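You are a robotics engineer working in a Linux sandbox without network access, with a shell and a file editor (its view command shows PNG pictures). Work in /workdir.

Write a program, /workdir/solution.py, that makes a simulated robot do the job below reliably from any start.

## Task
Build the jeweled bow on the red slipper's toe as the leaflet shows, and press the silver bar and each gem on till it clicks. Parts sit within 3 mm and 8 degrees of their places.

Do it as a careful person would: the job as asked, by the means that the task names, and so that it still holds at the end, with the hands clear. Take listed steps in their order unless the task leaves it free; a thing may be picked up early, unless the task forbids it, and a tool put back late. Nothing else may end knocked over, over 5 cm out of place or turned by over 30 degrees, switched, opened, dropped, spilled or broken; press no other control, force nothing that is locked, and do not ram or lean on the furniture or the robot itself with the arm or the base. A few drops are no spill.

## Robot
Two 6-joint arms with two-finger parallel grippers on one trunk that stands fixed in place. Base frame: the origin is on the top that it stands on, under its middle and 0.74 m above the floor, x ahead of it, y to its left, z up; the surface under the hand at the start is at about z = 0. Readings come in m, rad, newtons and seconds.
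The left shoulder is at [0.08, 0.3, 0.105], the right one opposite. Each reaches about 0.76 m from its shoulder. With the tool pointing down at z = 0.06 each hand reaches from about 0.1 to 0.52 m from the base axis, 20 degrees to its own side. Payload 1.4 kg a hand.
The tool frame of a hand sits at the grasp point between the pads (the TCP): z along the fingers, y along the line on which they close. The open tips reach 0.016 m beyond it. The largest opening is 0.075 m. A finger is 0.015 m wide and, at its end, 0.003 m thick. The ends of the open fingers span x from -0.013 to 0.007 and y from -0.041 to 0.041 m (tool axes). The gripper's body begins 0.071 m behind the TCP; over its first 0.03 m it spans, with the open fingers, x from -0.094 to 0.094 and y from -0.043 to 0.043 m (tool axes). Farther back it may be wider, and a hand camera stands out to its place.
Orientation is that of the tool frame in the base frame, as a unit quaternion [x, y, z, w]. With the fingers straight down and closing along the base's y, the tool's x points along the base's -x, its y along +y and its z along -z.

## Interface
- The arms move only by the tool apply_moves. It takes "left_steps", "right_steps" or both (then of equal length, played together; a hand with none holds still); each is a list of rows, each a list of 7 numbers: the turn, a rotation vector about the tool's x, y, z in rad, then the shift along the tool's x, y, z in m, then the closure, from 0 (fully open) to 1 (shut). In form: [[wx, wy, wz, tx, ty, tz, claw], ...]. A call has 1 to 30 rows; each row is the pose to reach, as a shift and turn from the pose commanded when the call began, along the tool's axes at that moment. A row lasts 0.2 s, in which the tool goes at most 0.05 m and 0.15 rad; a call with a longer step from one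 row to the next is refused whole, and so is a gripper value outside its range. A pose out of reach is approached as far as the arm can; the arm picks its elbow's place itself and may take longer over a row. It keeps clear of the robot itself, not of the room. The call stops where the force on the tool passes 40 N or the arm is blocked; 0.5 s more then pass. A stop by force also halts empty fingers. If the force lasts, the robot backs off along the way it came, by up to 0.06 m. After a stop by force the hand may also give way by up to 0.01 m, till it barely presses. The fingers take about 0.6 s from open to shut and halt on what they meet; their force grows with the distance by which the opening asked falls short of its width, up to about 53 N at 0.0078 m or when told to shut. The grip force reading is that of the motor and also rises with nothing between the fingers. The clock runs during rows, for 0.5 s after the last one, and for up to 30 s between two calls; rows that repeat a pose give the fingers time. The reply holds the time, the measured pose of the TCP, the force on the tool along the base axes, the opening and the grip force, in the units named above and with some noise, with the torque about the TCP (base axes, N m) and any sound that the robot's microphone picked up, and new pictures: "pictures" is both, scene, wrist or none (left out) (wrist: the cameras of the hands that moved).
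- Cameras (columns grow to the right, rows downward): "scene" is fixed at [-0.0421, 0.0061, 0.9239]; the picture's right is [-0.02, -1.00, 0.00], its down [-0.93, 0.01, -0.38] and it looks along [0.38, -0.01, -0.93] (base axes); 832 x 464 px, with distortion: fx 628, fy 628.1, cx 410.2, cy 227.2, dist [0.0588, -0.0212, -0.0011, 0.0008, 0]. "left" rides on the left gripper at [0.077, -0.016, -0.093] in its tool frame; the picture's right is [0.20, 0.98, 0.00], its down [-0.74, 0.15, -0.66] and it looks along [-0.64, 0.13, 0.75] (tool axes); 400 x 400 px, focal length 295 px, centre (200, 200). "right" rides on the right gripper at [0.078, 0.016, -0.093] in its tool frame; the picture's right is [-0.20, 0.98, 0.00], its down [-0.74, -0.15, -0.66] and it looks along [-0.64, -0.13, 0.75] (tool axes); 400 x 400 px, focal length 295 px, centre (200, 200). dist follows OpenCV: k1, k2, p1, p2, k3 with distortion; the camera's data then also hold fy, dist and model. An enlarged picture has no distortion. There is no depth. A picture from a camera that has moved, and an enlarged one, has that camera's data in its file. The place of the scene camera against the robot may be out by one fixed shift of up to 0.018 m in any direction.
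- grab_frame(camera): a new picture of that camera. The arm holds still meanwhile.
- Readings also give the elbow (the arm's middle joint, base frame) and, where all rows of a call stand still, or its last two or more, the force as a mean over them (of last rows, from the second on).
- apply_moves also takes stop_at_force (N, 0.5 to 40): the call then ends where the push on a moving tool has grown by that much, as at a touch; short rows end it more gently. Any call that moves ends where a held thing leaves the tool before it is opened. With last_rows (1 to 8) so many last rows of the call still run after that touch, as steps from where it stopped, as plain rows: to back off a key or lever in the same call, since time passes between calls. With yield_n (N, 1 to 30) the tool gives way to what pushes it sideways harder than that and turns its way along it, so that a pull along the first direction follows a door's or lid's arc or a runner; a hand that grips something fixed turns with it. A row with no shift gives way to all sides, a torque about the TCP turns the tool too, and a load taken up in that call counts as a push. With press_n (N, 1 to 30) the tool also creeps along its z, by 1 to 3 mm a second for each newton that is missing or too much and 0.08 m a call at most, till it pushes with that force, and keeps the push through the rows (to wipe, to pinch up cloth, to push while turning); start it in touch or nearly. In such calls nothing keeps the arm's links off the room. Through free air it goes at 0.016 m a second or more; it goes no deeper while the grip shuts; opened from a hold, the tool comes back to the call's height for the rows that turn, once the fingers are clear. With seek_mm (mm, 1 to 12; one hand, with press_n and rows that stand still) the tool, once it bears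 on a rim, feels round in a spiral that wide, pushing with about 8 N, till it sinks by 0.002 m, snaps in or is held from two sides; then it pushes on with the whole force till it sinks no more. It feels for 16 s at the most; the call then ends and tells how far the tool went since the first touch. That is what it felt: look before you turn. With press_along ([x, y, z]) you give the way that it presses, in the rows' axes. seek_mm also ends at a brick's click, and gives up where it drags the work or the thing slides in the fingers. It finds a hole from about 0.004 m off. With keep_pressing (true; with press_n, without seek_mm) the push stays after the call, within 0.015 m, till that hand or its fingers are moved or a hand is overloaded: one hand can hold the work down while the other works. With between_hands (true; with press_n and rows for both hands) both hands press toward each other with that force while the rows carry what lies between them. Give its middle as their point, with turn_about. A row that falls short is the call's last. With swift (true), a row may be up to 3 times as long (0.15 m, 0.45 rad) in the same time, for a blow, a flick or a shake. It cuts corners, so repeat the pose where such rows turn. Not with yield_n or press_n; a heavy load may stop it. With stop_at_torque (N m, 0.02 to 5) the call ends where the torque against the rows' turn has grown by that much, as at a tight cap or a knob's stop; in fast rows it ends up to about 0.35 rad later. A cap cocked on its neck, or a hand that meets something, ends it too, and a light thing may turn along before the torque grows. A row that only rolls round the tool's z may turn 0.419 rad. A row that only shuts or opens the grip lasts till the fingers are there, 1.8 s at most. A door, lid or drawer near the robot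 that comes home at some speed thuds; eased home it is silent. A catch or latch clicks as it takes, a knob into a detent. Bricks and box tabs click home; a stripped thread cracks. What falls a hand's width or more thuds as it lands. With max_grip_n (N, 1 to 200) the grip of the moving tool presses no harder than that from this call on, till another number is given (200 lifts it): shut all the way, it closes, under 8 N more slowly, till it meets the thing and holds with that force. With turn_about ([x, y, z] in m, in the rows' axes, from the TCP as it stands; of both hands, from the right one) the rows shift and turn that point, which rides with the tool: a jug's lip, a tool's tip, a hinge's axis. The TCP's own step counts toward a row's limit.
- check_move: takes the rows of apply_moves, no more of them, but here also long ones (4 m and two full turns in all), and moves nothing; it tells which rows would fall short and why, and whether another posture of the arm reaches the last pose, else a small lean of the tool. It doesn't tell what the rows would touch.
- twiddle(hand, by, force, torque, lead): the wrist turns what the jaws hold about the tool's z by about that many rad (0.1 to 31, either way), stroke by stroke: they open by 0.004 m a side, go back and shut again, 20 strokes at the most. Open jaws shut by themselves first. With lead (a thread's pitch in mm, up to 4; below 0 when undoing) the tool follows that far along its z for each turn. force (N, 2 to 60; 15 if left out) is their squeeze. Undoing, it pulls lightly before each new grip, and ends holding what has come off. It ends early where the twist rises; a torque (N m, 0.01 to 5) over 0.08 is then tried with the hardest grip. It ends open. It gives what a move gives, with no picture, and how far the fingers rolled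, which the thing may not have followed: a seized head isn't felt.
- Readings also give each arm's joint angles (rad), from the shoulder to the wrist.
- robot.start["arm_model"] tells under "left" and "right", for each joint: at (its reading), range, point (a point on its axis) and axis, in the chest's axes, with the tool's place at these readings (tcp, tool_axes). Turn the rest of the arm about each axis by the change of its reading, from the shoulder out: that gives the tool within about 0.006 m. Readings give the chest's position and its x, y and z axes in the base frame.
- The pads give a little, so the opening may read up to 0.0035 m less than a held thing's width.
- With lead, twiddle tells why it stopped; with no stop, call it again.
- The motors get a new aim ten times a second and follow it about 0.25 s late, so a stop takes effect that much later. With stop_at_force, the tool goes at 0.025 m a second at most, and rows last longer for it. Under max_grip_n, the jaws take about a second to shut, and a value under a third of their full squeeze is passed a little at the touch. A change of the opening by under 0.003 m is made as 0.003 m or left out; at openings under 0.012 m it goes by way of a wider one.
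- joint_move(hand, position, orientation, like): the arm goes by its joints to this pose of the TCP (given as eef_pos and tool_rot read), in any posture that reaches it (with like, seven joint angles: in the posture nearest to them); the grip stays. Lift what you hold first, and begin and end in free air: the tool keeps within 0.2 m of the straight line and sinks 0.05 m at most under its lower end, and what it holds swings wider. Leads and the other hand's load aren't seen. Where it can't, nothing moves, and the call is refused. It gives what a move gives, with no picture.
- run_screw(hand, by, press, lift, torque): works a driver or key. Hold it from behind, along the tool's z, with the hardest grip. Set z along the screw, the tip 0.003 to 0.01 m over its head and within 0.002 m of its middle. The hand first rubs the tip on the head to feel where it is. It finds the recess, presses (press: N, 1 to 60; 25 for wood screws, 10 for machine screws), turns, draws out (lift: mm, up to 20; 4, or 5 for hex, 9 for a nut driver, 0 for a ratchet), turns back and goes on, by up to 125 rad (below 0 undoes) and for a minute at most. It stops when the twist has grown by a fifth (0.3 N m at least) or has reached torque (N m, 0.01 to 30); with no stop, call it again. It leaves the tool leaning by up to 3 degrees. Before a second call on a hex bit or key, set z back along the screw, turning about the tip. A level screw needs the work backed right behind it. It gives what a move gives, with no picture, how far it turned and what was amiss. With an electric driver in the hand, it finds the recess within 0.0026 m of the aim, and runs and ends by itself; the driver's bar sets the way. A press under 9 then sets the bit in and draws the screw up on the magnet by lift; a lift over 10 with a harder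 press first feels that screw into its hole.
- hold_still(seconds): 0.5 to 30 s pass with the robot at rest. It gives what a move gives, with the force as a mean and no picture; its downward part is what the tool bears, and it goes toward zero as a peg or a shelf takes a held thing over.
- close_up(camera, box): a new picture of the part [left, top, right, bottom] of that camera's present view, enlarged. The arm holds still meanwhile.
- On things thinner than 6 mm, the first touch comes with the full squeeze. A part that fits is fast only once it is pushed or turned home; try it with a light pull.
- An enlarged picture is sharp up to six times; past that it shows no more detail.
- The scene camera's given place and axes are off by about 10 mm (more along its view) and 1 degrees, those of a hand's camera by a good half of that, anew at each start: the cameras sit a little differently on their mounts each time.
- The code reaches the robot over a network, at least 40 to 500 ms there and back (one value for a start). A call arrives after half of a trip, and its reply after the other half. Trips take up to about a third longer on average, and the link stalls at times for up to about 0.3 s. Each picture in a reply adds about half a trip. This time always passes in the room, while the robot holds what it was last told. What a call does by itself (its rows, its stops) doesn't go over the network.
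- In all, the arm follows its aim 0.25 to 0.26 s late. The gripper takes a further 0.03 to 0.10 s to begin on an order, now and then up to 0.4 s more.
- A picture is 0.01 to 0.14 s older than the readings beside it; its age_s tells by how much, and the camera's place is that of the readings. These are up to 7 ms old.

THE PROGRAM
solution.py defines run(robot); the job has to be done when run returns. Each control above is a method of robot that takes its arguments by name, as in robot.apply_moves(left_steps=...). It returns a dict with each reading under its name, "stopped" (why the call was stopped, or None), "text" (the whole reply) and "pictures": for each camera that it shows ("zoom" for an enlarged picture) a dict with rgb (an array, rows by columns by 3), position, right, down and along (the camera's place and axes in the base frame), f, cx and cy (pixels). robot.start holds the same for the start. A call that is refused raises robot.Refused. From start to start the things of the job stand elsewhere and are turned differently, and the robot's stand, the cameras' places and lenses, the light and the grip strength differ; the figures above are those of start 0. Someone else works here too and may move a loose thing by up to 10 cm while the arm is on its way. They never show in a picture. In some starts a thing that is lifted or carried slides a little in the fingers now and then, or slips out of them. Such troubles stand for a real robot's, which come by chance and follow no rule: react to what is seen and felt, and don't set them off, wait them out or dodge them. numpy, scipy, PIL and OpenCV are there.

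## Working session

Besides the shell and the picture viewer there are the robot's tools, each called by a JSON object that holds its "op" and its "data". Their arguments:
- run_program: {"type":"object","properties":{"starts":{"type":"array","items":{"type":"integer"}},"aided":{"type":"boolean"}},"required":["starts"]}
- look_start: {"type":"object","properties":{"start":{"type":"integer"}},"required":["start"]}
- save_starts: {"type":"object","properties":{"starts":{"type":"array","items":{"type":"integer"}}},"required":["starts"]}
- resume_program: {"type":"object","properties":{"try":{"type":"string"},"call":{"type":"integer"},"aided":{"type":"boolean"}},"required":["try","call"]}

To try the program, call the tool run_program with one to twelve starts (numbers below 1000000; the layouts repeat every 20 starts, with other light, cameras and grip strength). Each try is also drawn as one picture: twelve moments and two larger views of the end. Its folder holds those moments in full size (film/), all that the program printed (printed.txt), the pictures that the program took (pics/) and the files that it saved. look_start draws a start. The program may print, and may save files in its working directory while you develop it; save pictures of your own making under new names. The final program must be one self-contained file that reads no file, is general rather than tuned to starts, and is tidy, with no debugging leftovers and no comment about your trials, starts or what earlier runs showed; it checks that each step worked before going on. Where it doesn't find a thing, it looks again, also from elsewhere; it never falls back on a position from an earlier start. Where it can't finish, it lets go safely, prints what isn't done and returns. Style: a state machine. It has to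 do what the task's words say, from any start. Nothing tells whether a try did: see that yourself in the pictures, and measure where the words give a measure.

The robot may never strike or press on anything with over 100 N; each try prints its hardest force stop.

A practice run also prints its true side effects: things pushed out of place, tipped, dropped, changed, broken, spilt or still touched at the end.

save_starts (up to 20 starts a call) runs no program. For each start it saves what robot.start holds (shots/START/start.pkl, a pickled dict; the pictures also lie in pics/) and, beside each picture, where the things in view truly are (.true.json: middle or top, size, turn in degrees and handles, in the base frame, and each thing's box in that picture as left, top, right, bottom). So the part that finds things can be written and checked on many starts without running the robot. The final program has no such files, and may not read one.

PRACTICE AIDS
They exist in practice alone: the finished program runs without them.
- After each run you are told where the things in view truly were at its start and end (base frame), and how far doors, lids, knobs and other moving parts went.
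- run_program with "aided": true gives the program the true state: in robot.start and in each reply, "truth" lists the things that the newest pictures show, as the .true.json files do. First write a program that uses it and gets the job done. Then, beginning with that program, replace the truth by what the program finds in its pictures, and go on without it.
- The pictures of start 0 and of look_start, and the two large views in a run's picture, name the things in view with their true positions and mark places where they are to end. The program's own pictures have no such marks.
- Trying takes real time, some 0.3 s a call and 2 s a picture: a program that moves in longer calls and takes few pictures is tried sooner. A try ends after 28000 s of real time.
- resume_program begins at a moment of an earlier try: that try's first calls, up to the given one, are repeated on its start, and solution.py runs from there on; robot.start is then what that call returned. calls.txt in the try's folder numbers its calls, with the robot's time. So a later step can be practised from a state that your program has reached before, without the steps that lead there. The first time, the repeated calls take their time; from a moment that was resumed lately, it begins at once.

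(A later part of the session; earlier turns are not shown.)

```bash
cd /workdir && cat src/i_plan.py
```

```text
# ---------------------------------------------------------------- choosing grasps and places

DOWN = np.diag([-1.0, 1.0, -1.0])


def pointing(yaw, lean=0.0, swing=0.0):
    """The tool turned from straight down; a lean above 0 lowers the side without the camera."""
    return rot(UP * yaw) @ DOWN @ rot([0, lean, 0]) @ rot([swing, 0, 0])


class Grasp:
    """The tool's pose in a thing's frame, the thing's width there, the gap to each open finger,
    how much is against this grasp, and whether the thing can be seated with it."""

    def __init__(self, R, tip, width, gap, cost, seats):
        self.T = frame(R, np.array(tip) * MM - R[:, 2] * TIP)
        self.width, self.opening, self.cost, self.seats = width * MM, (width + 2 * gap) * MM, cost, seats


def from_above(x, yaws, width, low, leans, cost=0.0, y=0.0, seats=True):
    """Grasps by two opposite sides, with the fingertips `low` above the underside."""
    return [Grasp(pointing(yaw * DEG, lean * DEG), (x, y, low + 4.5 * np.sin(abs(lean) * DEG)), width, gap,
                  cost + min((lean / 12) ** 2, 20 if seats else 3) + (gap < 5), seats)
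            for yaw, lean, gap in grid(yaws, leans, [5, 3])]


def gem_grasps(kind):
    yaws = np.arange(0, 360, 90) if kind is RED_GEM else np.arange(15, 360, 30)
    width = 2 * kind.shape.high[0] / MM * (1 if kind is RED_GEM else 0.966)
    found = from_above(0, yaws, width, 4.8, [0, -10, 10, -20, 20, -30, 30])
    for yaw, lean, deep, height in grid(yaws, np.arange(40, 321, 10), [3.5, 2.2], [5, 7.5]):
        R = pointing(yaw * DEG, lean * DEG)
        found.append(Grasp(R, UP * height + R[:, 2] * deep, width, 4, 0.5 * (deep < 3) + (height > 5), False))
    for yaw, turn in grid(np.arange(0, 360, 15), [90, -90]):
        R = rot(UP * yaw * DEG) @ rot([turn * DEG, 0, 0])
        found.append(Grasp(R, UP * 6.25 + R[:, 2] * 3.5, 12.5, 3, 2, False))
    return found


def rescue_grasps(kind, width):
    """Grasps for a flat part that lies awkwardly: aslant by its edges, or by its two faces."""
    shape, leans, thickness = kind.shape, [0, -15, 15, -30, 30, -45, 45, -60], kind.shape.high[2] / MM
    places = {RIBBON: [(4, 0, 0, width), (-28, 19.3, -28, 20), (-28, -19.3, 28, 20)],
              BAR: [(0, y, 90, width) for y in (0, -28, 28)]}.get(kind, [(0, 0, 90, width)])
    found = [grasp for x, y, yaw, across in places
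             for grasp in from_above(x, [yaw, yaw + 180], across, 0, leans, 5 + abs(y) / 15, y, False)]
    for yaw in np.arange(0, 360, 20) * DEG:
        way, tips = rot(UP * yaw)[:, 0], grid(np.arange(-48, 49, 8), np.arange(-56, 57, 8), [4.8])
        inside = lambda back, aside: shape.distance((tips - back * way + aside * np.cross(UP, way)) * MM) < MM / 100
        for x, y, _ in tips[inside(0, 0) & inside(6, 3) & inside(6, -3) & ~inside(13, 0)]:
            found += [Grasp(np.c_[np.cross(side, way), side, way], (x, y, thickness / 2), thickness, 6,
                            6 + np.hypot(x, y) / 15, False) for side in (UP, -UP)]
    X = edge_points(shape, 0.004)
    return [grasp for grasp in found if all(part.distance(carry(inv(grasp.T @ P), X)).min() > 0
                                            for part, P in hand_parts(grasp.width + 0.002))]


@lru_cache(None)
def grasps(kind):
    if kind.gem:
        return gem_grasps(kind)
    if kind is RIBBON:
        return from_above(5, [0], 34, 0.8, [0, -10, 10, -20]) + rescue_grasps(kind, 34)
    width, low = {LARGE_BOW: (26, 0.8), SMALL_BOW: (24, 0.8), BAR: (20, 1.7)}[kind]
    return (from_above(0, [90, -90], width, low, [0, -10, 10, -20, 20])
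            + from_above(0, [90, -90], width, 2.3, [0, -10, 10, -30, 30], cost=4) + rescue_grasps(kind, width))


def hand_gaps(arm, poses, openings, without):
    """How near the hand alone comes to anything at each pose."""
    finger = np.broadcast_to(FINGER_POINTS, (len(poses),) + FINGER_POINTS.shape).copy()
    finger[..., 1] += np.reshape(openings, (-1, 1)) / 2
    body = np.vstack([PALM_POINTS, carry(arm.mount, [0, 0, -0.012])])
    X = np.concatenate([finger, finger * [1, -1, 1], np.broadcast_to(body, (len(poses),) + body.shape)], 1)
    radius = np.r_[FINGER_MARGIN, FINGER_MARGIN, [0.008] * len(PALM_POINTS), 0.025]
    return arm.world.clearance(X @ poses[:, :3, :3].transpose(0, 2, 1) + poses[:, None, :3, 3], radius, without)


def backed(poses, distance):
    """Poses drawn back by the steepest way that runs along the fingers' pads."""
    across = poses[..., :3, 1]
    return shifted(poses, distance * unit(UP - across[..., 2:] * across))


def strain(arm, poses, rise):
    """What it costs the arm to be at these poses and above them; inf if it cannot. A stretched arm is unsteady."""
    q = arm.joints(poses)
    room = np.minimum(arm.room(q), arm.room(arm.joints(backed(poses, rise))))
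    return np.where(room > 0.035, 12 * np.maximum(0.16 - room, 0) + (np.maximum(0.8 - q[:, 2], 0) / 0.1) ** 2, np.inf)


def reachable(arm, T, opening, rise, without):
    """Whether the whole arm is free, or at most grazes something, at T and on the way up from there."""
    path = [arm.joints(backed(T, h)) for h in (0, rise / 2, rise)]
    return min(arm.room(q) for q in path) > 0.02 and arm.clearance(path, opening, without).min() > -0.002


def picks(arm, thing):
    """The grasps by which the arm can take the thing where it lies, with their costs."""
    options = [g for g in grasps(thing.kind) if (thing.T @ g.T)[2, 2] < -np.cos(47 * DEG)]
    if not options:
        return []
    poses = thing.T @ np.array([g.T for g in options])
    cost = strain(arm, poses, HOVER) + [g.cost for g in options] + 4 * poses[:, 2, 1] ** 2
    for side, T in thing.tried:
        alike = (np.linalg.norm(poses[:, :3, 3] - T[:3, 3], axis=1) < 0.01) & (side == arm.side)
        cost += 3 * alike * (np.sum(poses[:, :3, :3] * T[:3, :3], (1, 2)) > 2.9)
    keep = np.flatnonzero(np.isfinite(cost))
    if not len(keep):
        return []
    poses, openings = poses[keep], [options[k].opening for k in keep]
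    low, high = (hand_gaps(arm, backed(poses, h), openings, [thing]) for h in (0, 0.004))
    cost = cost[keep] + np.maximum(0.004 - high, 0) / 0.001 + (low < 0.0004) * (12 - low / 0.0001)
    return [(c, options[k]) for c, k, gap in zip(cost, keep, np.minimum(low, high)) if gap > -0.002]


def seatings(arm, kind, grasp, seat, thing):
    """The cost of seating a thing so grasped, and the turn in which it is best seated."""
    turns = kind.symmetries
    if turns.shape[0] > 4:
        turns = np.concatenate([turns, turns @ flat(0, 0, 0, np.pi / len(turns))])
    poses = seat @ turns @ grasp.T
    cost = strain(arm, poses, kind.depth + 0.015) + (6 if kind.turns > 4 else 2) * kind.gem * poses[:, 1, 1] ** 2
    for k in np.flatnonzero(np.isfinite(cost)):
        q = arm.bearing(arm.joints(poses[k]), inv(grasp.T)[:3, 3], -max(kind.pushes, default=0) * UP)
        gaps = hand_gaps(arm, lifted(poses[[k, k]], [0, 0.002]), [grasp.width, grasp.width + 0.006], [thing])
        cost[k] += 20 * max(-arm.room(q), 0) + (np.inf if gaps.min() < 0 else max(0.0038 - gaps[1], 0) / 0.0005)
    for k in np.argsort(cost)[:6]:
        if np.isfinite(cost[k]) and reachable(arm, poses[k], grasp.width + 0.008, kind.depth + 0.015, [thing]):
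            return cost[k], turns[k]
    return np.inf, None


class Plan:
    """Which arm takes a thing how, and the turn in which it is seated or else the pose in which it
    is set down for another grasp."""

    def __init__(self, cost, arm, grasp, turn=None, rest=None):
        self.cost, self.arm, self.grasp, self.turn, self.rest = cost, arm, grasp, turn, rest


def free_spots(world, arm, thing):
    """Level places on the pad, board or table with room around them, away from the robot's body."""
    size = 0.017 if thing.kind.gem else np.abs(thing.shape.points[:, :2]).max() * 0.8
    spots = grid(np.arange(-0.17, 0.11, 0.02), np.arange(-0.375, 0.3, 0.02), [0])
    spots[:, 2] = world.floor(spots)
    rim = spots[:, None] + np.c_[COMPASS[::3], np.zeros(12)] * size
    level = np.ptp(np.c_[world.floor(rim.reshape(-1, 3)).reshape(rim.shape[:2]), spots[:, 2]], axis=1) < 0.001
    others = world.stack() + world.loose([thing]) + [(HOLDERS, np.eye(4))]
    room = np.min([shape.distance(carry(inv(T), spots + UP * 0.008)) for shape, T in others]
                  + [np.hypot(*(spots - X).T[:2]) - 0.085 for X in (world.base[:3, 3], arm.foot(), arm.other.foot())], 0)
    good = level & (room > min(size + 0.025, 0.064))
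    return spots[good], room[good]


def work_left(kind, tilt):
    """What it is likely to cost to go on with a thing that is let go at this tilt."""
    if not kind.gem:
        return np.where(tilt < 55 * DEG, 3 * (tilt > 3 * DEG) + tilt / (8 * DEG), np.inf)
    return np.interp(tilt / DEG, [0, 5, 20, 32, 40, 68, 80, 95, 115, 150, 180],
                     [0, 0, 2, 8, 40, 40, 21, 20, 26, 38, 40])


def plan_shift(world, arms, thing, options, finishers):
    """Plans to set the thing down where, and as upright as, it is easier to take for seating."""
    spots, room = free_spots(world, arms[0], thing)
    reach = np.array([np.linalg.norm((spots - arm.foot())[:, :2], axis=1) for arm in finishers])
    unhandy = (np.abs(reach - 0.29).min(0) / 0.07) ** 2 + 2 * (spots[:, 2] < 0.014) + 40 * np.maximum(0.09 - room, 0)
    swings = [0] if thing.kind.gem else [0, -45, 45]
    turns = np.array([frame(pointing(*a)) for a in grid(np.arange(0, 360, 15), np.arange(-40, 36, 5), swings) * DEG])
    plans = []
    for arm in arms:
        if not options[arm]:
            continue
        far = np.linalg.norm((spots - arm.foot())[:, :2], axis=1)
        cost = unhandy + (np.maximum(far - 0.38, 0) / 0.03) ** 2 + (np.maximum(0.22 - far, 0) / 0.02) ** 2
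        for k in np.argsort(cost)[:7:3]:
            inward = unit((finishers[reach[:, k].argmin()].foot() - spots[k]) * [1, 1, 0])
            for price, grasp in options[arm][:None if thing.kind.gem else 40]:
                poses = turns @ inv(grasp.T)
                total = work_left(thing.kind, np.arccos(np.clip(poses[:, 2, 2], -1, 1))) + price + cost[k]
                total += 1.5 * (np.hypot(*poses[:, :2, 2].T) - poses[:, :3, 2] @ inward) * (poses[:, 2, 2] < 0.55)
                X = (thing.shape.points - thing.shape.middle) @ poses[:, :3, :3].transpose(0, 2, 1)
                poses[:, :3, 3] = (spots[k] + np.outer(0.001 - X[..., 2].min(1), UP)
                                   - poses[:, :3, :3] @ thing.shape.middle)
                total += strain(arm, poses @ grasp.T, HOVER) + 3 * (1 + turns[:, 2, 2]) - 100 * X[..., 2].min(1)
                plans += [Plan(total[i], arm, grasp, rest=poses[i]) for i in np.argsort(total)[:24]
                          if np.isfinite(total[i])]
    plans.sort(key=lambda plan: plan.cost)
    for first in range(0, len(plans), 200):
        some = plans[first:first + 200]
        poses = np.array([plan.rest @ plan.grasp.T for plan in some])
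        for plan, T, gap in zip(some, poses, hand_gaps(arms[0], poses, [p.grasp.opening for p in some], [thing])):
            arm, grasp = plan.arm, plan.grasp
            if (gap > 0.0005 and reachable(arm, T, grasp.opening, HOVER, [thing])
                    and (arm.held or reachable(arm, thing.T @ grasp.T, grasp.opening, HOVER, [thing]))):
                return plan
    raise Trouble(f"no hand can take the {thing.kind.name} where it lies")


def plan_move(world, arms, thing, seat):
    """Plans to take the thing and seat it, or else to shift it."""
    kind, best = thing.kind, None
    options = {arm: sorted(((cost + (not arm.ready), grasp) for cost, grasp in picks(arm, thing)),
                           key=lambda item: item[0]) for arm in arms}
    for arm in arms:
        for cost, grasp in options[arm]:
            if grasp.seats and thing.level and cost < (best.cost if best else 9):
                more, turn = seatings(arm, kind, grasp, seat, thing)
                if (cost + more < (best.cost if best else 9)
                        and reachable(arm, thing.T @ grasp.T, grasp.opening, HOVER, [thing])):
                    best = Plan(cost + more, arm, grasp, turn)
    if best:
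        return best
    plain = [g for g in grasps(kind) if g.seats and g.cost < 5][::2][:14]
    finishers = [arm for arm in arms if any(np.isfinite(seatings(arm, kind, g, seat, thing)[0]) for g in plain)]
    if not finishers:
        raise Trouble(f"no hand reaches the seat of the {kind.name}")
    return plan_shift(world, arms, thing, options, finishers)


def vantage(arm, X, distance, unlike=None, thing=None):
    """A pose from which the hand's camera sees the point X ahead of its fingers: steeply, or aslant
    if a thing lies there in the open; from another side than the direction `unlike`. Returns it with its
    cost, or None."""
    angles = grid(np.arange(0, 360, 20), np.arange(-50, 31, 10), [-20, 0, 20]) * DEG
    R = np.array([pointing(*a) for a in angles])
    ray = arm.mount[:3, :3] @ unit([0, -0.33, 1])
    poses = np.array([frame(r, X - r @ (arm.mount[:3, 3] + ray * distance)) for r in R])
    sight, q = R @ ray, arm.joints(poses)
    slant = np.arccos(-sight[:, 2])
    best_slant, leeway = (0, 0.5) if not thing else (0, 0.1) if arm.world.in_slipper(thing) else (0.62, 0.15)
    cost = (strain(arm, poses, 0) + ((slant - best_slant) / leeway) ** 2 + (angles[:, 2] != 0)
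            + 0.5 * np.nan_to_num(np.abs(q - arm.q).sum(1)))
    if thing and not thing.kind.gem:
        cost += 25 * np.maximum(0.55 - np.abs(sight @ thing.T[:3, 2]), 0)
    if unlike is not None:
        cost += 25 * np.maximum(0.85 - np.arccos(np.clip(sight @ unlike, -1, 1)), 0)
    halo, best = X + np.c_[COMPASS[::4] * 0.008, np.full(9, -0.003)], (np.inf, None)
    for k in np.argsort(cost)[:150]:
        if cost[k] >= best[0]:
            break
        if thing:
            T = inv(poses[k] @ arm.mount)
            C = np.vstack([carry(T, halo), carry(T, X) + np.c_[COMPASS[::4], np.zeros(9)] * 0.013])
            depth, paint = cast([(shape, T @ P) for shape, P in arm.world.scene([thing])], unit(C))
            cost[k] += 1.5 * np.sum(depth[:9] < np.linalg.norm(C[:9], axis=1))
            cost[k] += 2 * np.isin(paint[9:], [PAINT[thing.kind.paint], PAINT["other"]]).sum()
        if cost[k] < best[0] and arm.clearance([q[k]], max(arm.width, 0.05))[0] > 0.014:
            best = cost[k], poses[k]
    return best if np.isfinite(best[0]) else None


def tamping(arm, thing, seat):
    """A pose in which the shut fingertips rest on the middle of a thing in its seat, and the point of
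    the tool that touches it."""
    top = carry(seat, [0, 0, thing.shape.high[2] if thing.kind.gem else 0.0055])
    angles = grid(np.arange(0, 360, 15), [0, -8, 8, -16, 16]) * DEG
    tips = np.c_[-np.sign(angles[:, 1]) * 0.0045, 0 * angles[:, 1], 0 * angles[:, 1] + TIP]
    poses = np.array([frame(pointing(*a), top - pointing(*a) @ tip) for a, tip in zip(angles, tips)])
    cost = strain(arm, poses, 0.02) + 30 * np.abs(angles[:, 1]) + np.nan_to_num(np.abs(arm.joints(poses) - arm.q).sum(1))
    cost += np.maximum(0.004 - hand_gaps(arm, lifted(poses, 0.002), np.zeros(len(poses)), [thing]), 0) / 0.0005
    for k in np.argsort(cost)[:12]:
        if np.isfinite(cost[k]) and reachable(arm, lifted(poses[k], 0.002), 0, 0.02, [thing]):
            return poses[k], tips[k]
    raise Trouble(f"the fingertips do not reach the {thing.kind.name}")
```

```bash
cd /workdir && cat src/j_job.py
```

```text
# ---------------------------------------------------------------- the job

# Where a part is tried on its pins, from where they seem to be: a honeycomb, from the middle outward.
SPOTS = sorted(grid(range(-2, 3), range(-2, 3)) @ [[0, 1.3 * MM, 0], [1.13 * MM, 0.65 * MM, 0]],
               key=lambda d: np.hypot(1.2 * d[0], d[1]))[:15]
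ATTEMPTS = 3
SETBACKS = 10


class Job:
    """The state machine. Each state is a method that returns the next state."""

    def __init__(self, robot):
        self.robot, self.world, self.arms = robot, World(), []
        self.step = self.setbacks = self.attempt = self.spot = 0
        self.thing = self.plan = self.origin = self.scene = None
        self.lookouts, self.blanks = None, []

    def run(self):
        state = self.survey
        while state:
            try:
                state = state()
            except (Trouble, self.robot.Refused) as trouble:
                print(f"Setback: {trouble}")
                self.setbacks += 1
                state = self.recover if self.setbacks <= SETBACKS else self.finish
        for kind, _, _ in STEPS[self.step:]:
            print(f"Not done: the {kind.name} is not fitted")

    # ----- looking about

    def overview(self, corners=None):
        """A picture of the scene camera: all of it, or the part that shows these points."""
        size = self.robot.start["pictures"]["scene"]["rgb"].shape[1::-1]
        box = [0, 0, *size]
        if corners is not None:
            uv = np.clip(self.scene.project(carry(self.scene.board, corners)), 0, size)
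            box = [int(v) for v in (*uv.min(0), *uv.max(0))]
        view = View(self.robot.close_up(camera="scene", box=box)["pictures"]["zoom"])
        if corners is not None:
            view.set_white(self.scene.white)
        return view

    def notice(self, view, T, hand=(), searching=False):
        """Takes note of the loose things in a picture that are lost or only roughly known."""
        for kind in dict.fromkeys(kind for kind, _, _ in STEPS):
            vague = [t for t in self.world.things
                     if t.kind is kind and not t.seated and (t.T is None or kind.gem and not t.sure)]
            for P in spot(view, T, self.world, kind, vague, searching, hand) if vague else []:
                X = carry(P, kind.shape.middle)
                near = [t for t in vague if t.T is not None and np.linalg.norm(t.middle() - X) < 0.025]
                lost = [t for t in vague if t.T is None and not self.blank(X)]
                for thing in (near + lost)[:1]:
                    thing.guess(P)
                    vague.remove(thing)

    def blank(self, X):
        return any(np.linalg.norm((X - spot)[:2]) < 0.012 for spot in self.blanks)

    def use(self, arm):
        """Gets the other arm out of the way; an arm that is used for the first time finds its bearings."""
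        arm.other.park()
        if arm.ready:
            return
        arm.find_fingers()
        side, seen, last = np.sign(arm.foot()[1]), 0, None
        for x, y in [(-0.06, 0.1), (-0.04, -0.1), (-0.06, 0.2), (0.04, 0.22), (-0.1, 0.26), (0.04, 0.1)]:
            X = np.array([x, y * side, 0.015])
            found = vantage(arm, X, 0.26, last) if seen < 2 else None
            if found:
                seen += arm.look(arm.travel(found[1], 0.05, pictures="wrist")).located
                last = unit(X - arm.camera()[:3, 3])
        if not seen:
            raise Trouble(f"the {arm.side} camera does not show the board")
        arm.ready = True

    def watch(self, X, distance, unlike=None, thing=None):
        """Brings the handier camera to the point X and takes a picture."""
        found = {arm: vantage(arm, X, distance, unlike, thing) for arm in self.arms}
        cost = {arm: v[0] + 6 * np.linalg.norm(X - arm.foot()) + 2 * (not arm.ready) for arm, v in found.items() if v}
        if not cost:
            raise Trouble("no camera gets near enough")
        arm = min(cost, key=cost.get)
        self.use(arm)
        pose = (vantage(arm, X, distance, unlike, thing) or found[arm])[1]
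        return arm, arm.look(arm.travel(pose, 0.05, pictures="wrist"), [thing])

    def size_up(self, arm, view):
        """Measures the thing whose turn it is; tells whether it is in view."""
        found = (see_gem if self.thing.kind.gem else see_part)(arm, view, self.thing)
        self.thing.sure = found
        if found:
            self.notice(view, inv(arm.camera()), arm.hand())
        return found

    def find_grip(self, arm, near):
        """Measures how the held thing sits, allowing more if it seems to have slid."""
        fit = see_held(arm, near, (0.7, 2, 0.7), (1.0, 0.3, 0.7))
        if fit.share < 0.75:
            slid = see_held(arm, near, (1.5, 8, 1.5), (3, 0.4, 3))
            fit = slid if slid.share > fit.share + 0.15 else fit
        if fit.share < 0.4:
            raise Trouble(f"the {arm.held.kind.name} is not in the hand as it should be")
        arm.grip = fit.T

    def find_stack(self, arm, near):
        """Measures where the slipper stands; tells whether enough of it is in view."""
        top = crown(self.world)
        bows = [t for t in self.world.things if t.seated and t.kind in (LARGE_BOW, SMALL_BOW) and t not in top]
        for things, turn, shift, merit in ((top, 0.8, 1.5, 0.6), (top + bows, 0.8, 1.5, 0.5), (top + bows, 3, 5, 0.5)):
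            fit = see_stack(arm, near, things, turn, shift)
            if fit.merit > merit:
                self.world.move_stack(fit.T)
                return True
        return False

    def stack_picture(self, arm, view):
        X = grid([-0.03, 0.015], [-0.05, 0.05], [0, 0.025]) * (1 if crown(self.world) else 0.5)
        return arm.close_up(view, carry(inv(arm.camera()) @ self.world.plate, X), 1.1)

    def goal(self, above):
        """The hand's pose that puts the held thing so far above its seat."""
        return lifted(self.world.seat(self.step) @ self.plan.turn @ inv(self.plan.arm.grip), above)

    def offset(self):
        """Where the held thing is, from its seat."""
        return (self.plan.arm.pose() @ self.plan.arm.grip - self.world.seat(self.step))[:3, 3]

    def way(self):
        """The direction to press in: down, and inward near the bar's ends so that the slipper stays upright."""
        return unit(self.world.plate[:3, :3] @ [0, -STEPS[self.step][1] / 250, -1])

    # ----- states

    def survey(self):
        """Finds the board, the leaflet and the gems, and draws the arms back."""
        world, view = self.world, self.overview()
        fit = find_board(view, [(BOARD, np.eye(4))] + world.stack() + world.loose())
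        if fit.share < 0.4:
            raise Trouble("the board is not in view")
        self.scene, view.board, board = view, fit.T, view.pose @ fit.T
        world.base = inv(flat(*board[:2, 3], 0, yaw_of(board)))
        world.leaflet = find_leaflet(view, fit.T, world.fixed() + world.stack() + world.loose()).T
        left, right = self.arms = [Arm(self.robot, side, world) for side in ("left", "right")]
        left.other, right.other = right, left
        for arm in self.arms:
            arm.white = view.white
            arm.go(arm.sweep([arm.aimed(), arm.rest]))
        self.notice(self.overview(grid([-0.2, 0.2], [-0.36, 0.36], [0])), self.scene.board)
        return self.inspect

    def inspect(self):
        """Measures where the slipper stands."""
        last = None
        for _ in range(3):
            arm, view = self.watch(self.world.plate[:3, 3], 0.17, last)
            if self.find_stack(arm, self.stack_picture(arm, view)):
                return self.choose
            last = unit(self.world.plate[:3, 3] - arm.camera()[:3, 3])
        raise Trouble("the slipper is not in view")

    def choose(self):
        if self.step == len(STEPS):
            return self.finish
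        kind = STEPS[self.step][0]
        known = [t for t in self.world.things if t.kind is kind and not t.seated and t.T is not None]
        if not known:
            return self.search
        self.thing = self.thing if self.thing in known else known[0]
        return self.think if self.thing.sure or not (kind.gem or self.setbacks) else self.locate

    def search(self):
        """Takes one more picture in search of a lost part: first from above, then by the hands' cameras."""
        if self.lookouts is None:
            spots = grid([-0.17, -0.06, 0.06], np.arange(-0.36, 0.37, 0.12), [0.012])
            last = np.zeros(3) if self.origin is None else self.origin[:3, 3]
            self.lookouts = list(spots[np.argsort(-np.linalg.norm(spots - last, axis=1))])
            for arm in self.arms:
                arm.park()
            self.notice(self.overview(grid([-0.26, 0.2], [-0.44, 0.44], [0])), self.scene.board, searching=True)
        elif self.lookouts:
            X = self.lookouts.pop()
            if any(vantage(arm, X, 0.24) for arm in self.arms):
                arm, view = self.watch(X, 0.24)
                self.notice(view, inv(arm.camera()), arm.hand(), searching=True)
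        else:
            print(f"The {STEPS[self.step][0].name} is nowhere to be seen")
            return self.finish
        return self.choose

    def locate(self):
        """Measures the part from near by; if it does not plainly lie level, from more than one side."""
        thing, last, found = self.thing, None, False
        self.origin, distance, thing.sights = thing.T, 0.17 if thing.kind.gem else 0.2, []
        for _ in range(3):
            if not any(vantage(arm, thing.middle(), distance) for arm in self.arms):
                break
            arm, view = self.watch(thing.middle(), distance, last, thing)
            before, second, last = thing.T, last is not None, unit(thing.middle() - arm.camera()[:3, 3])
            inside = self.world.in_slipper(thing)
            if not self.size_up(arm, view):
                thing.T = before
            found |= thing.sure
            if self.world.in_slipper(thing) and not inside:
                last = None
            elif thing.sure and (inside or thing.plain and (second or thing.level)) or second and not found:
                break
        if not found:
            self.blanks.append(thing.middle())
            thing.guess(None)
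            return self.choose
        self.lookouts, self.blanks, thing.sure = None, [], True
        return self.think

    def think(self):
        self.plan = plan_move(self.world, self.arms, self.thing, self.world.seat(self.step))
        self.use(self.plan.arm)
        return self.approach

    def approach(self):
        """Goes over the part and makes sure that it still lies as planned."""
        thing, arm, grasp, before = self.thing, self.plan.arm, self.plan.grasp, self.thing.T
        thing.tried.append((arm.side, before @ grasp.T))
        view = arm.look(arm.travel(backed(before @ grasp.T, HOVER), grasp.opening, pictures="wrist"), [thing])
        if not (thing.sure and (hidden(arm, thing) > 0.55 or self.world.in_slipper(thing)) or self.size_up(arm, view)):
            thing.T = before
            raise Trouble(f"the {thing.kind.name} is not where it was")
        thing.T = min((thing.T @ turn for turn in thing.kind.symmetries), key=lambda T: apart(before, T)[1])
        moved, turned = apart(before @ grasp.T, thing.T @ grasp.T)
        if (moved > 0.005 or turned > 17 * DEG or self.plan.rest is None and not thing.level
                or not arm.allowed(lifted(thing.T @ grasp.T, -0.001))):
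            self.setbacks += 0.5
            return self.think if self.setbacks <= SETBACKS else self.finish
        return self.pick

    def pick(self):
        thing, arm, grasp = self.thing, self.plan.arm, self.plan.grasp
        goal, deeper = thing.T @ grasp.T, 0.0
        for _ in range(3):
            arm.settle(backed(goal, 0.012))
            if arm.pose()[2, 3] > goal[2, 3] + 0.021:
                raise Trouble(f"something is in the way over the {thing.kind.name}")
            arm.settle(lifted(goal, -deeper), touching=True)
            miss = np.abs(arm.pose() - goal)[:3, 3].max()
            deeper = np.clip(deeper + 0.7 * (arm.pose() - goal)[2, 3], 0, 0.004)
            if miss < (0.0012 if thing.kind.gem else 0.002):
                break
        if miss > 0.0045:
            raise Trouble(f"the fingers do not get round the {thing.kind.name}")
        arm.set_fingers(0)
        if abs(arm.width + 0.0013 - grasp.width) > 0.0025:
            raise Trouble(f"the hand did not get the {thing.kind.name}")
        slip = unstep(inv(arm.pose()) @ goal) * [0, 1, 0, 1, 0, 1]
        arm.held, arm.grip, self.origin, self.attempt = thing, step(slip) @ inv(grasp.T), thing.T, 0
        thing.guess(None)
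        if self.plan.rest is None:
            arm.line(lifted(goal, HOVER))
            return self.bring
        arm.withdraw()
        return self.set_down

    def set_down(self):
        """Puts the held part down, to take it anew."""
        thing, arm, rest = self.thing, self.plan.arm, self.plan.rest
        view = arm.look(arm.travel(lifted(rest @ inv(arm.grip), HOVER), pictures="wrist"))
        fit = see_held(arm, framed(arm, view, thing), (1, 4, 1), (1.5, 0.3, 1.5))
        goal, arm.grip = rest @ inv(arm.grip), fit.T if fit.share > 0.5 else arm.grip
        lowest = lambda T: carry(T, thing.shape.points)[:, 2].min()
        arm.settle(lifted(goal, lowest(rest) - lowest(goal @ arm.grip) - 0.001), touching=True)
        arm.set_fingers(self.plan.grasp.opening)
        thing.guess(arm.pose() @ arm.grip)
        arm.held = None
        arm.line(backed(goal, HOVER))
        self.setbacks += 0.5
        return self.locate if self.setbacks <= SETBACKS else self.finish

    def bring(self):
        self.plan.arm.travel(self.goal(self.thing.kind.depth + 0.022))
        return self.align

    def align(self):
        """Measures part and seat in one view."""
        thing, arm, kind = self.thing, self.plan.arm, self.thing.kind
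        view = arm.look(arm.settle(self.goal(kind.depth + 0.007), pictures="wrist"))
        near = framed(arm, view, thing)
        self.find_grip(arm, near)
        if kind.clicks:
            self.find_stack(arm, self.stack_picture(arm, view) if kind.gem else near)
        self.spot = 0
        return self.insert

    def insert(self):
        """Feels for the socket, or at one spot after another for the pins, with a light touch."""
        arm, kind = self.plan.arm, self.thing.kind
        if self.spot == (2 if kind.gem else len(SPOTS)):
            return self.retry
        aside, arm.sound = SPOTS[0 if kind.gem else self.spot], None
        self.spot += 1
        for _ in range(2):
            arm.settle(shifted(self.goal(kind.depth + 0.002), aside))
            if np.linalg.norm((self.offset() - aside)[:2]) < 0.001:
                break
        arm.feel(shifted(self.goal(kind.depth), aside), arm.grip[:3, 3])
        sunk = kind.depth - self.offset()[2]
        if sunk < -0.003:
            return self.retry
        return self.press if kind.clicks else self.lower if sunk > 0.0015 else self.insert

    def lower(self):
        """Slides the part down the pins, if it has found them."""
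        aside = self.offset() * [0.6, 0.6, 0]
        self.plan.arm.settle(shifted(self.goal(-0.001), aside), touching=True)
        if self.offset()[2] > 0.004:
            return self.insert
        self.world.move_stack(shifted(self.world.plate, aside))
        return self.release

    def press(self):
        arm, kind = self.plan.arm, self.thing.kind
        arm.press(arm.grip[:3, 3], self.way(), kind.pushes)
        if arm.clicked():
            return self.release
        return self.examine if kind.gem or arm.sound else self.insert

    def examine(self):
        """Looks whether a part that has not stayed clicked is in its seat, so that it may be let go and tamped."""
        arm = self.plan.arm
        view = arm.look()
        self.find_grip(arm, framed(arm, view, self.thing))
        self.find_stack(arm, self.stack_picture(arm, view))
        upright = tilt_of(arm.pose() @ arm.grip) < 7 * DEG
        if upright and np.linalg.norm(self.offset()[:2]) < 0.0018 and self.offset()[2] < 0.003:
            return self.release
        return self.insert

    def retry(self):
        arm, kind = self.plan.arm, self.thing.kind
        arm.line(lifted(arm.pose(), kind.depth + 0.012 - self.offset()[2]), pace=0.004)
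        self.attempt += 1
        if self.attempt == ATTEMPTS:
            raise Trouble(f"the {kind.name} does not go into its seat")
        return self.align

    def release(self):
        thing, arm = self.thing, self.plan.arm
        arm.set_fingers(self.plan.grasp.width + 0.008)
        thing.T, arm.held = self.world.seat(self.step) @ self.plan.turn, None
        arm.line(self.goal(thing.kind.depth + 0.022))
        return self.advance if arm.clicked() else self.check

    def check(self):
        """Looks whether a part that was let go without a click lies in its seat."""
        thing, arm, seat = self.thing, self.plan.arm, self.thing.T
        view = arm.look(arm.settle(self.goal(thing.kind.depth + 0.025), opening=0.06, pictures="wrist"))
        near = self.stack_picture(arm, view)
        if thing.kind.clicks:
            thing.T = lifted(seat, 0.001)
            self.find_stack(arm, near)
            fit = see_thing(arm, near, thing, 2, (1, 1, 0.5))
            if fit.merit > 0.4 and np.linalg.norm((fit.T - self.world.seat(self.step))[:2, 3]) < 0.002:
                return self.tamp
        else:
            thing.seated = True
            thing.seated = self.find_stack(arm, near)
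            if thing.seated:
                return self.advance
        thing.guess(lifted(seat, thing.kind.depth / 2))
        raise Trouble(f"the {thing.kind.name} does not lie in its seat")

    def tamp(self):
        """Presses a part that lies in its seat from above, with the shut fingertips."""
        thing, arm = self.thing, self.plan.arm
        goal, tip = tamping(arm, thing, self.world.seat(self.step))
        arm.look(arm.travel(lifted(goal, 0.02), 0, pictures="wrist"))
        arm.settle(lifted(goal, 0.006))
        arm.settle(lifted(goal, -0.001), pace=0.002, touching=True)
        arm.press(tip, self.way(), BAR.pushes)
        arm.line(lifted(goal, 0.025))
        if not arm.clicked():
            raise Trouble(f"the {thing.kind.name} does not click")
        return self.advance

    def advance(self):
        self.thing.T, self.thing.seated = self.world.seat(self.step) @ self.plan.turn, True
        self.step, self.setbacks, self.thing = self.step + 1, 0, None
        return self.choose

    def recover(self):
        """Gets the hands clear after a setback, and has the part put down or looked for anew."""
        if not self.arms:
            return self.survey
        thing, world = self.thing, self.world
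        for arm in self.arms:
            if arm.held:
                arm.set_fingers(0)
            if arm.held and arm.width < self.plan.grasp.width / 2:
                T = arm.pose() @ arm.grip
                thing.guess(flat(*T[:2, 3], world.floor(T[:3, 3], T[2, 3] + 0.01, world.scene())[0], yaw_of(T)))
                arm.held = None
                if self.plan.rest is None and np.linalg.norm(self.offset()[:2]) < 0.004:
                    thing.T, arm.sound = world.seat(self.step) @ self.plan.turn, None
                    arm.line(self.goal(thing.kind.depth + 0.022))
                    return self.check
            elif not arm.held and arm.width > 0.004 > arm.opening:
                arm.set_fingers(min(arm.width + 0.01, OPENING))
            arm.get_clear()
            if arm.held:
                self.plan = plan_shift(world, [arm], thing, {arm: [(0, self.plan.grasp)]}, [arm])
                return self.set_down
        if thing:
            thing.sure = False
        return self.choose

    def finish(self):
        """Puts down anything still held and draws the hands back."""
        for arm in self.arms:
            for action in (self.let_go, Arm.get_clear, Arm.park):
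                try:
                    action(arm)
                except (Trouble, self.robot.Refused) as trouble:
                    print(f"Setback: {trouble}")

    def let_go(self, arm):
        """Puts a held part back where it was taken, or else on what is under it."""
        if arm.held:
            try:
                self.plan.rest = self.origin
                self.set_down()
            finally:
                if arm.held:
                    arm.play(list(arm.straight(lifted(arm.pose(), -arm.clearance([arm.q])[0]), 0.003, 1)))
                    arm.set_fingers(arm.width + 0.01)
                    arm.held = None


def run(robot):
    Job(robot).run()
```

```bash
cd /workdir && cat src/g_arm.py
```

```text
# ---------------------------------------------------------------- one arm

def edge_points(shape, spacing):
    """Points along a shape's edges."""
    points = [np.linspace(a, b, int(np.linalg.norm(b - a) / spacing) + 2) for a, b in shape.ends]
    points = np.vstack(points)
    return points[np.unique(np.round(points / (0.7 * spacing)), axis=0, return_index=True)[1]]


def finger_points():
    """Points that fill the outline of the finger on the side of +y."""
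    cuts = np.array([(16, -5.6, 5.4, 0, 2.8), (2.3, -17.7, 5.5, 0, 5.2), (-11.2, -29.4, 5.5, 0.8, 7.6),
                     (-45, -59.7, 7.2, 2.8, 20), (-53, -94, 9, 2.8, 25)])
    points = []
    for z in (16, 14, 12, 10, 8, 6, 1, -5, -12, -22, -34, -45, -53):
        a, b, inner, outer = (np.interp(-z, -cuts[:, 0], c) for c in cuts.T[1:])
        points.append(grid(np.linspace(a, b, 4 if z > 8 else 6), [inner, outer], [z]))
    return np.vstack(points) * MM


FINGER_POINTS = finger_points()
FINGER_MARGIN = np.interp(FINGER_POINTS[:, 2], [-0.02, 0.004], [0.003, 0])
PALM_POINTS = grid(np.linspace(-92, 8, 6), np.linspace(-40, 40, 4), [-60, -95]) * MM
OPENING = 0.075
TIP = 0.016
HOVER = 0.03

# What makes the true tool differ from the readings: the stand (6), the joints' zeros (6), their
# sag under the hand's weight (6) and their play (6), the tool's seat (6), and a rest (6) that
# holds only near one posture.
ERROR_MEAN = np.r_[np.zeros(12), 0, 0.02, 0.02, 0.2, 0.05, 0, np.array([2.7, 0.6, 0.2, 0.5, 1, 1.1]) * MM,
                   np.zeros(12)]
ERROR_SIZE = np.r_[0.015, 0.015, 0.025, 0.018, 0.018, 0.006, [0.025] * 6, 1e-6, 0.04, 0.04, 0.1, 0.1, 0.05,
                   np.array([1.2, 0.6, 0.6, 0.8, 1, 1]) * MM, [0.006] * 3, [0.0015] * 3,
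                   [0.002] * 3, [0.0005] * 3]
DEAD_BAND = np.array([6, 12, 14, 12, 8, 10]) * MM
SHIVER = np.array([15, 21, 21, 24, 24, 21]) * MM
STIFFNESS = np.array([80, 80, 80, 10, 10, 10])
TOUCH = 3.5


class Arm:
    """Moves one hand by true poses in the board's frame; it learns its own errors from its camera."""

    def __init__(self, robot, side, world):
        self.robot, self.side, self.world = robot, side, world
        self.chain = Chain(robot.start, side)
        self.errors, self.doubt = ERROR_MEAN.copy(), np.diag(ERROR_SIZE ** 2)
        self.slack = np.zeros(6)
        self.read(robot.start)
        self.aim, self.opening = self.reading, OPENING
        self.posture = self.q
        self.mount = inv(self.reading) @ View(robot.start["pictures"][side]).pose
        self.white = np.ones(3)
        self.held = self.grip = self.other = self.sound = None
        self.ready = False
        inward = unit((self.foot() - self.pose()[:3, 3]) * [1, 1, 0])
        self.rest = self.raised(shifted(self.pose(), 0.09 * inward), 0.19)[0]

    # ----- readings and the true pose

    def read(self, reply):
        get = lambda key: reply[f"{self.side}_{key}"]
        self.reading = frame(Rotation.from_quat(get("tool_rot")).as_matrix(), get("eef_pos"))
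        self.q = self.chain.inverse(self.reading)
        self.width, self.force = get("width"), np.array(get("wrist_force"))

    def clicked(self):
        """Whether the last sound was that of a part going home."""
        return self.sound in ("snap", "click")

    def stand(self):
        about = frame(None, self.chain.base)
        return self.world.base @ about @ step(self.errors[:6]) @ inv(about)

    def foot(self):
        return carry(self.stand(), self.chain.base)

    def sag(self, q):
        return -self.chain.jacobian(q, carry(self.chain.forward(q), [-0.04, 0, -0.13]))[5]

    def bend(self, q):
        e = self.errors
        return e[6:12] + e[12:18] * self.sag(q) - e[18:24] * self.slack

    def seat(self):
        return step(self.errors[24:30] + self.errors[30:])

    def pose(self, q=None):
        q = self.q if q is None else q
        return self.stand() @ self.chain.forward(q + self.bend(q)) @ self.seat()

    def camera(self):
        return self.pose() @ self.mount

    def joints(self, T):
        """The readings at which the tool truly is at T; for a stack of poses, roughly."""
        true = self.chain.inverse(inv(self.stand()) @ T @ inv(self.seat()))
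        q = true - self.bend(self.q)
        return true - self.bend(q) if q.ndim == 1 and np.isfinite(q).all() else q

    def room(self, q, spare=0.3):
        """How far the nearest joint is from its stop, with some to spare at the elbow; negative out of reach."""
        room = np.minimum(q - self.chain.range[:, 0], self.chain.range[:, 1] - q)
        room[..., 2] -= spare
        return np.nan_to_num(room.min(-1), nan=-1.0)

    def sensitivity(self):
        """How the errors move the camera, in its own axes."""
        flange = self.chain.forward(self.q) @ self.mount
        J = np.kron(np.eye(2), flange[:3, :3].T) @ self.chain.jacobian(self.q, flange[:3, 3])
        tool = adjoint(inv(self.mount))
        stand = adjoint(inv(flange) @ frame(None, self.chain.base))
        return np.hstack([stand, J, J * self.sag(self.q), -J * self.slack, tool, tool])

    def forget(self):
        """Lets the part of the errors fade that holds only near the last posture."""
        keep = np.r_[np.ones(30), np.full(6, np.exp(-np.abs(self.q - self.posture).sum() / 0.8 - 0.05))]
        self.errors *= keep
        self.doubt = self.doubt * np.outer(keep, keep) + np.diag((1 - keep ** 2) * ERROR_SIZE ** 2)
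        self.posture = self.q

    def learn(self, camera, information):
        """Takes in a measured pose of the camera."""
        H = self.sensitivity()
        floor = np.diag(np.r_[[0.001] * 3, [0.0002] * 3] ** 2)
        S = H @ self.doubt @ H.T + floor
        gain = self.doubt @ H.T @ np.linalg.solve(np.eye(6) + information @ S, information)
        before = self.errors
        for _ in range(2):
            self.errors = before + gain @ (unstep(inv(self.camera()) @ camera) + H @ (self.errors - before))
        self.doubt = self.doubt - gain @ H @ self.doubt
        self.doubt = (self.doubt + self.doubt.T) / 2

    # ----- the arm's own bulk

    def balls(self, q, T, opening, without=()):
        """Balls that fill the hand at T, what it holds, the wrist and the forearm."""
        finger = FINGER_POINTS + [0, opening / 2, 0]
        lens = carry(self.mount, [0, 0, -0.012])
        groups = [(finger, FINGER_MARGIN), (finger * [1, -1, 1], FINGER_MARGIN), (PALM_POINTS, 0.006), ([lens], 0.022),
                  (np.linspace(lens, [-0.02, 0, -0.125], 5), 0.01), ([[-0.044, 0, -0.13]], 0.04)]
        if self.held and self.held not in without:
            groups.append((carry(self.grip, edge_points(self.held.shape, 0.006)), 0))
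        groups = [(carry(T, X), r) for X, r in groups]
        axis, point = self.chain.axes(q)
        wrist = carry(self.chain.forward(q), self.chain.wrist)
        links = np.vstack([wrist + 0.06 * axis[4], np.linspace(point[3], point[2], 6)])
        groups.append((carry(T @ inv(self.chain.forward(q)), links), 0.042))
        return np.vstack([X for X, _ in groups]), np.concatenate([np.broadcast_to(r, len(X)) for X, r in groups])

    def trunk(self, q):
        """Balls that fill the foot and the upper arm."""
        point = self.chain.axes(q)[1]
        return carry(self.stand(), np.vstack([np.linspace(self.chain.base * [1, 1, 0], point[1], 4),
                                              np.linspace(point[1], point[2], 8)]))

    def clearance(self, path, opening=None, without=()):
        """How near the arm comes to anything in each of these postures, with the other one at rest."""
        opening = self.width if opening is None else opening
        sets = [self.balls(q, self.pose(q), opening, without) for q in path]
        X, radius = np.array([s[0] for s in sets]), sets[0][1]
        gaps = self.world.clearance(X, radius, without)
        other, size = self.other.balls(self.other.rest, self.other.pose(self.other.rest), OPENING)
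        post = carry(self.world.base, np.linspace([0, 0, 0], [-0.06, 0, 0.4], 8))
        fixed = np.vstack([other[::7], other[-15:], self.other.trunk(self.other.rest), post])
        for k, q in enumerate(path):
            own = np.linalg.norm(X[k, :-6, None] - self.trunk(q), axis=2).min(1) - radius[:-6] - 0.043
            near = np.linalg.norm(X[k, :, None] - fixed, axis=2).min(1) - radius - 0.06
            gaps[k] = min(gaps[k], own.min(), near.min())
        return gaps

    # ----- moving

    def play(self, path, opening=None, **options):
        """Sends postures as rows. Returns the last reply."""
        self.opening = self.opening if opening is None else opening
        claw = float(np.clip(1 - self.opening / OPENING, 0, 1))
        for first in range(0, len(path), 30):
            some, before = path[first:first + 30], self.q
            poses = [self.chain.forward(q) for q in some]
            rows = [[*map(float, unstep(inv(self.aim) @ T)), claw] for T in poses]
            wanted = {k: v for k, v in options.items() if k != "pictures" or first + 30 >= len(path)}
            reply = self.robot.apply_moves(**{f"{self.side}_steps": rows}, **wanted)
            self.read(reply)
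            self.sound = [self.sound, *re.findall("snap|click|pop", str(reply.get("heard")))][-1]
            self.aim = self.reading if reply["stopped"] else poses[-1]
            for q, band in [(q, DEAD_BAND) for q in some if not reply["stopped"]] + [(self.q, 0)]:
                moved = np.clip(before, q - band, q + band) - before
                self.slack = np.clip(self.slack + moved * (np.abs(moved) > 0.0015) / 0.002, -1, 1)
                before = before + moved
            if reply["stopped"]:
                break
        return reply

    def sweep(self, corners, pace=1.0):
        """Rows through these postures, easing in and out at each."""
        path = []
        for a, b in zip(corners, corners[1:]):
            poses = [self.chain.forward(q) for q in np.linspace(a, b, 4)]
            length, turn = np.sum([apart(A, B) for A, B in zip(poses, poses[1:])], 0)
            rows = int(max(length / 0.028, turn / 0.085, np.abs(b - a).max() / 0.085) / pace) + 2
            path += [a + (b - a) * (1 - np.cos(np.pi * k / rows)) / 2 for k in range(1, rows + 1)]
        return path

    def aimed(self):
        return self.chain.inverse(self.aim)

    def raised(self, T, height):
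        """A posture above T, leaning outward as far as the wrist needs."""
        T = lifted(T, max(height - T[2, 3], 0))
        across = np.cross(unit((T[:3, 3] - self.foot()) * [1, 1, 0]), UP)
        q = self.joints(np.array([frame(rot(across * a) @ T[:3, :3], T[:3, 3]) for a in np.arange(0, 1, 0.08)]))
        good = np.flatnonzero(self.room(q) > 0.03)
        return [q[good[0]]] if len(good) else []

    def route(self, goal, opening):
        """Postures on a way to the goal that keeps clear of everything."""
        start, ends = self.q, (self.pose(), self.pose(goal))
        need = min(0.014, 0.8 * self.clearance([start, goal], opening).min() - 0.0006)
        ways = [[]]
        outward = [(T[:3, 3] - self.foot()) * [1, 1, 0] for T in ends]
        handy = [shifted(T, max(0.75 * np.linalg.norm(d), 0.23) * unit(d) - d) for T, d in zip(ends, outward)]
        for height in (0.09, 0.125, 0.16, 0.2):
            up, over = (self.raised(T, height) for T in ends)
            back, near = (self.raised(T, height) for T in handy)
            ways += [up, over, up + over, back + over, up + near, back + near, up + back + near + over]
        best = None
        for way in ways:
            corners = [start] + way + [goal]
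            gap = 1.0
            for a, b in zip(corners, corners[1:]):
                steps = int(max(apart(self.chain.forward(a), self.chain.forward(b))[0] / 0.02,
                                np.abs(b - a).max() / 0.15)) + 3
                gap = min(gap, self.clearance(np.linspace(a, b, steps), opening).min())
                if best and gap < best[0]:
                    break
            if best is None or gap > best[0]:
                best = gap, corners
            if gap >= need:
                break
        if best[0] < min(need, 0.003):
            raise Trouble(f"the {self.side} arm has no free way")
        return best[1]

    def reach(self, T):
        q = self.joints(T)
        if self.room(q, 0.1) < 0:
            raise Trouble(f"the {self.side} arm cannot reach there")
        return q

    def allowed(self, T):
        """Whether the robot lets the hand go straight to T without meeting its own body."""
        row = [*map(float, unstep(inv(self.aim) @ self.chain.forward(self.reach(T)))), 0.5]
        return "body" not in self.robot.check_move(**{f"{self.side}_steps": [row]})["text"]

    def go(self, path, opening=None, **options):
        reply = self.play(list(path), opening, **options)
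        if reply["stopped"]:
            raise Trouble(f"the {self.side} arm was stopped: {reply['stopped']}")
        return reply

    def travel(self, T, opening=None, **options):
        goal = self.reach(T)
        corners = self.route(goal, max(self.width, opening or 0))
        return self.go(self.sweep([self.aimed()] + corners[1:]) + [goal], opening, **options)

    def park(self):
        if np.abs(self.q - self.rest).max() > 0.15:
            self.travel(self.pose(self.rest))

    def straight(self, T, pace, hold):
        """Postures on the straight line to T, at about `pace` metres a row."""
        A, B = self.aim, self.chain.forward(self.reach(T))
        length, turn = apart(A, B)
        rows = int(max(length / pace, turn / 0.04)) + 1
        shares = (1 - np.cos(np.pi * np.minimum(np.arange(1, rows + hold + 1) / rows, 1))) / 2
        path = self.chain.inverse(np.array([between(A, B, s) for s in shares]))
        if not np.isfinite(path).all():
            raise Trouble(f"the {self.side} arm cannot reach there")
        return self.within(path)

    def within(self, path):
        return np.clip(path, self.chain.range[:, 0] + 0.004, self.chain.range[:, 1] - 0.004)

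    def line(self, T, pace=0.008, opening=None, **options):
        return self.go(self.straight(T, pace, 1), opening, **options)

    def withdraw(self):
        """Backs away from what is near: straight up, unless another way is freer."""
        T, best = self.pose(), (-np.inf, None)
        for way in unit([UP, -T[:3, 2]] + [(*c, h) for h in (1.5, 0.5) for c in COMPASS[::4]]):
            path = self.joints(np.array([shifted(T, way * HOVER * s) for s in (0.15, 0.35, 0.65, 1)]))
            if self.room(path, 0.15).min() > 0:
                merit = np.minimum(self.clearance(path), 0.002).mean() + 0.002 * way[2]
                best = max(best, (merit, shifted(T, way * HOVER)), key=lambda item: item[0])
        if best[1] is not None:
            self.line(best[1], 0.005)

    def get_clear(self):
        if self.clearance([self.q])[0] < 0.008:
            self.withdraw()

    def shivering(self, path, fade=9):
        """Adds a shiver that dies away, which frees the joints from their friction and centres
        their play. It is signed so as to move the fingertips least."""
        shivers = grid(*[(1, -1)] * 6) * SHIVER
        J = self.chain.jacobian(self.q, carry(self.reading, [0, 0, TIP]))[3:]
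        shiver = shivers[np.linalg.norm(shivers @ J.T, axis=1).argmin()]
        left = np.arange(len(path))[::-1]
        return self.within(path + np.outer((-1.0) ** left * np.minimum(left / fade, 1), shiver))

    def settle(self, T, pace=0.005, touching=False, **options):
        """Goes straight to T and comes to rest there exactly."""
        self.slack = np.zeros(6)
        reply = self.go(self.shivering(self.straight(T, pace, 9)), **options)
        self.slack = np.zeros(6)
        if not touching:
            miss = apart(self.aim, self.reading)[0] ** 2
            self.aim = between(self.aim, self.reading, miss / (miss + 0.0012 ** 2))
        return reply

    def set_fingers(self, opening):
        return self.go([self.aimed()] * 2, opening)

    def bearing(self, q, X, force):
        """The posture to aim at so that the tool's point X, resting at q, pushes with that force."""
        J = self.chain.jacobian(q, carry(self.chain.forward(q), X))[3:]
        return q + J.T @ (force @ self.stand()[:3, :3]) / STIFFNESS

    def feel(self, T, X):
        """Rubs once in a small circle about the pose T while the tool's point X bears down lightly."""
        circle = [(0.0007 * np.cos(a), 0.0007 * np.sin(a), 0) for a in np.linspace(0, 2 * np.pi, 9)]
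        path = [self.bearing(self.reach(shifted(T, d)), X, -TOUCH * min(k / 3, 1) * UP) for k, d in enumerate(circle, 1)]
        self.go(self.shivering(path + path[-1:] * 2, 3))
        self.slack = np.zeros(6)

    def press(self, X, way, pushes):
        """Pushes with the tool's point X, harder step by step, till there is a click; then eases off."""
        touch = self.q
        for force in pushes:
            if self.clicked():
                break
            a, b = self.aimed(), self.bearing(self.q, X, force * way)
            if self.play(list(self.shivering([a + (b - a) * min(k / 4, 1) for k in range(1, 8)])))["stopped"]:
                break
        eased = self.joints(lifted(self.pose(touch), -0.002)) if self.clicked() else touch
        self.go(self.sweep([self.aimed(), eased], 0.7))

    # ----- seeing

    def view_of(self, picture):
        view = View(picture)
        view.set_white(self.white)
        return view

    def hand(self):
        """The hand and what it holds, in the camera's frame."""
        parts = hand_parts(self.width) + ([(self.held.shape, self.grip)] if self.held else [])
        return [(shape, inv(self.mount) @ T) for shape, T in parts]

    def around(self, without=()):
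        """All that the camera should see, in its frame."""
        T = inv(self.camera())
        return [(shape, T @ P) for shape, P in self.world.scene(without)] + self.hand()

    def close_up(self, view, X, margin=1.25):
        """An enlarged picture of these points of the camera's frame."""
        uv = np.clip(view.project(X), 0, view.size)
        side = int(np.clip(margin * np.ptp(uv, axis=0).max(), 67, view.size.min()))
        corner = np.clip((uv.min(0) + uv.max(0) - side) / 2, 0, view.size - side).astype(int)
        box = [int(v) for v in (*corner, *(corner + side))]
        return self.view_of(self.robot.close_up(camera=self.side, box=box)["pictures"]["zoom"])

    def find_fingers(self):
        """Measures where the camera truly sits, from the fingers at two openings."""
        prior = spread(0.6, 6)
        for k, opening in enumerate((OPENING, 0.025)):
            picture = self.play([self.aimed()] * 4, opening, pictures="wrist")["pictures"][self.side]
            view = View(picture)
            if k == 0:
                self.mount = inv(self.reading) @ view.pose
            fit = measure([view], inv(self.mount), prior, hand_parts(self.width))
            if fit.share < 0.5:
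                raise Trouble(f"the {self.side} camera does not show its fingers")
            self.mount = inv(fit.T)
            prior = np.linalg.cholesky(np.linalg.inv(np.linalg.inv(prior @ prior.T) + fit.information / 2))

    def look(self, reply=None, without=()):
        """Takes a picture and corrects the arm's errors by the board's and slipper's outlines."""
        reply = reply or self.robot.grab_frame(camera=self.side)
        view = self.view_of(reply["pictures"][self.side])
        self.forget()
        camera, H = self.camera(), self.sensitivity()
        prior = adjoint(camera) @ np.linalg.cholesky(H @ self.doubt @ H.T)
        T, world = inv(camera), self.world
        balance(view, T, world.scene() + [(shape, camera @ P) for shape, P in self.hand()])
        self.white = view.white
        rough = measure([view], T, 1.3 * prior, world.scene(without), self.hand())
        others = [(shape, rough.T @ P) for shape, P in world.scene(without)[2:]] + self.hand()
        fit = measure([view], rough.T, 1.3 * prior, world.fixed(), others, wide=False)
        view.located = fit.share > 0.55 and fit.points >= 30
        if view.located:
            back = adjoint(inv(fit.T))
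            self.learn(inv(fit.T), back.T @ fit.information @ back)
        return view
```

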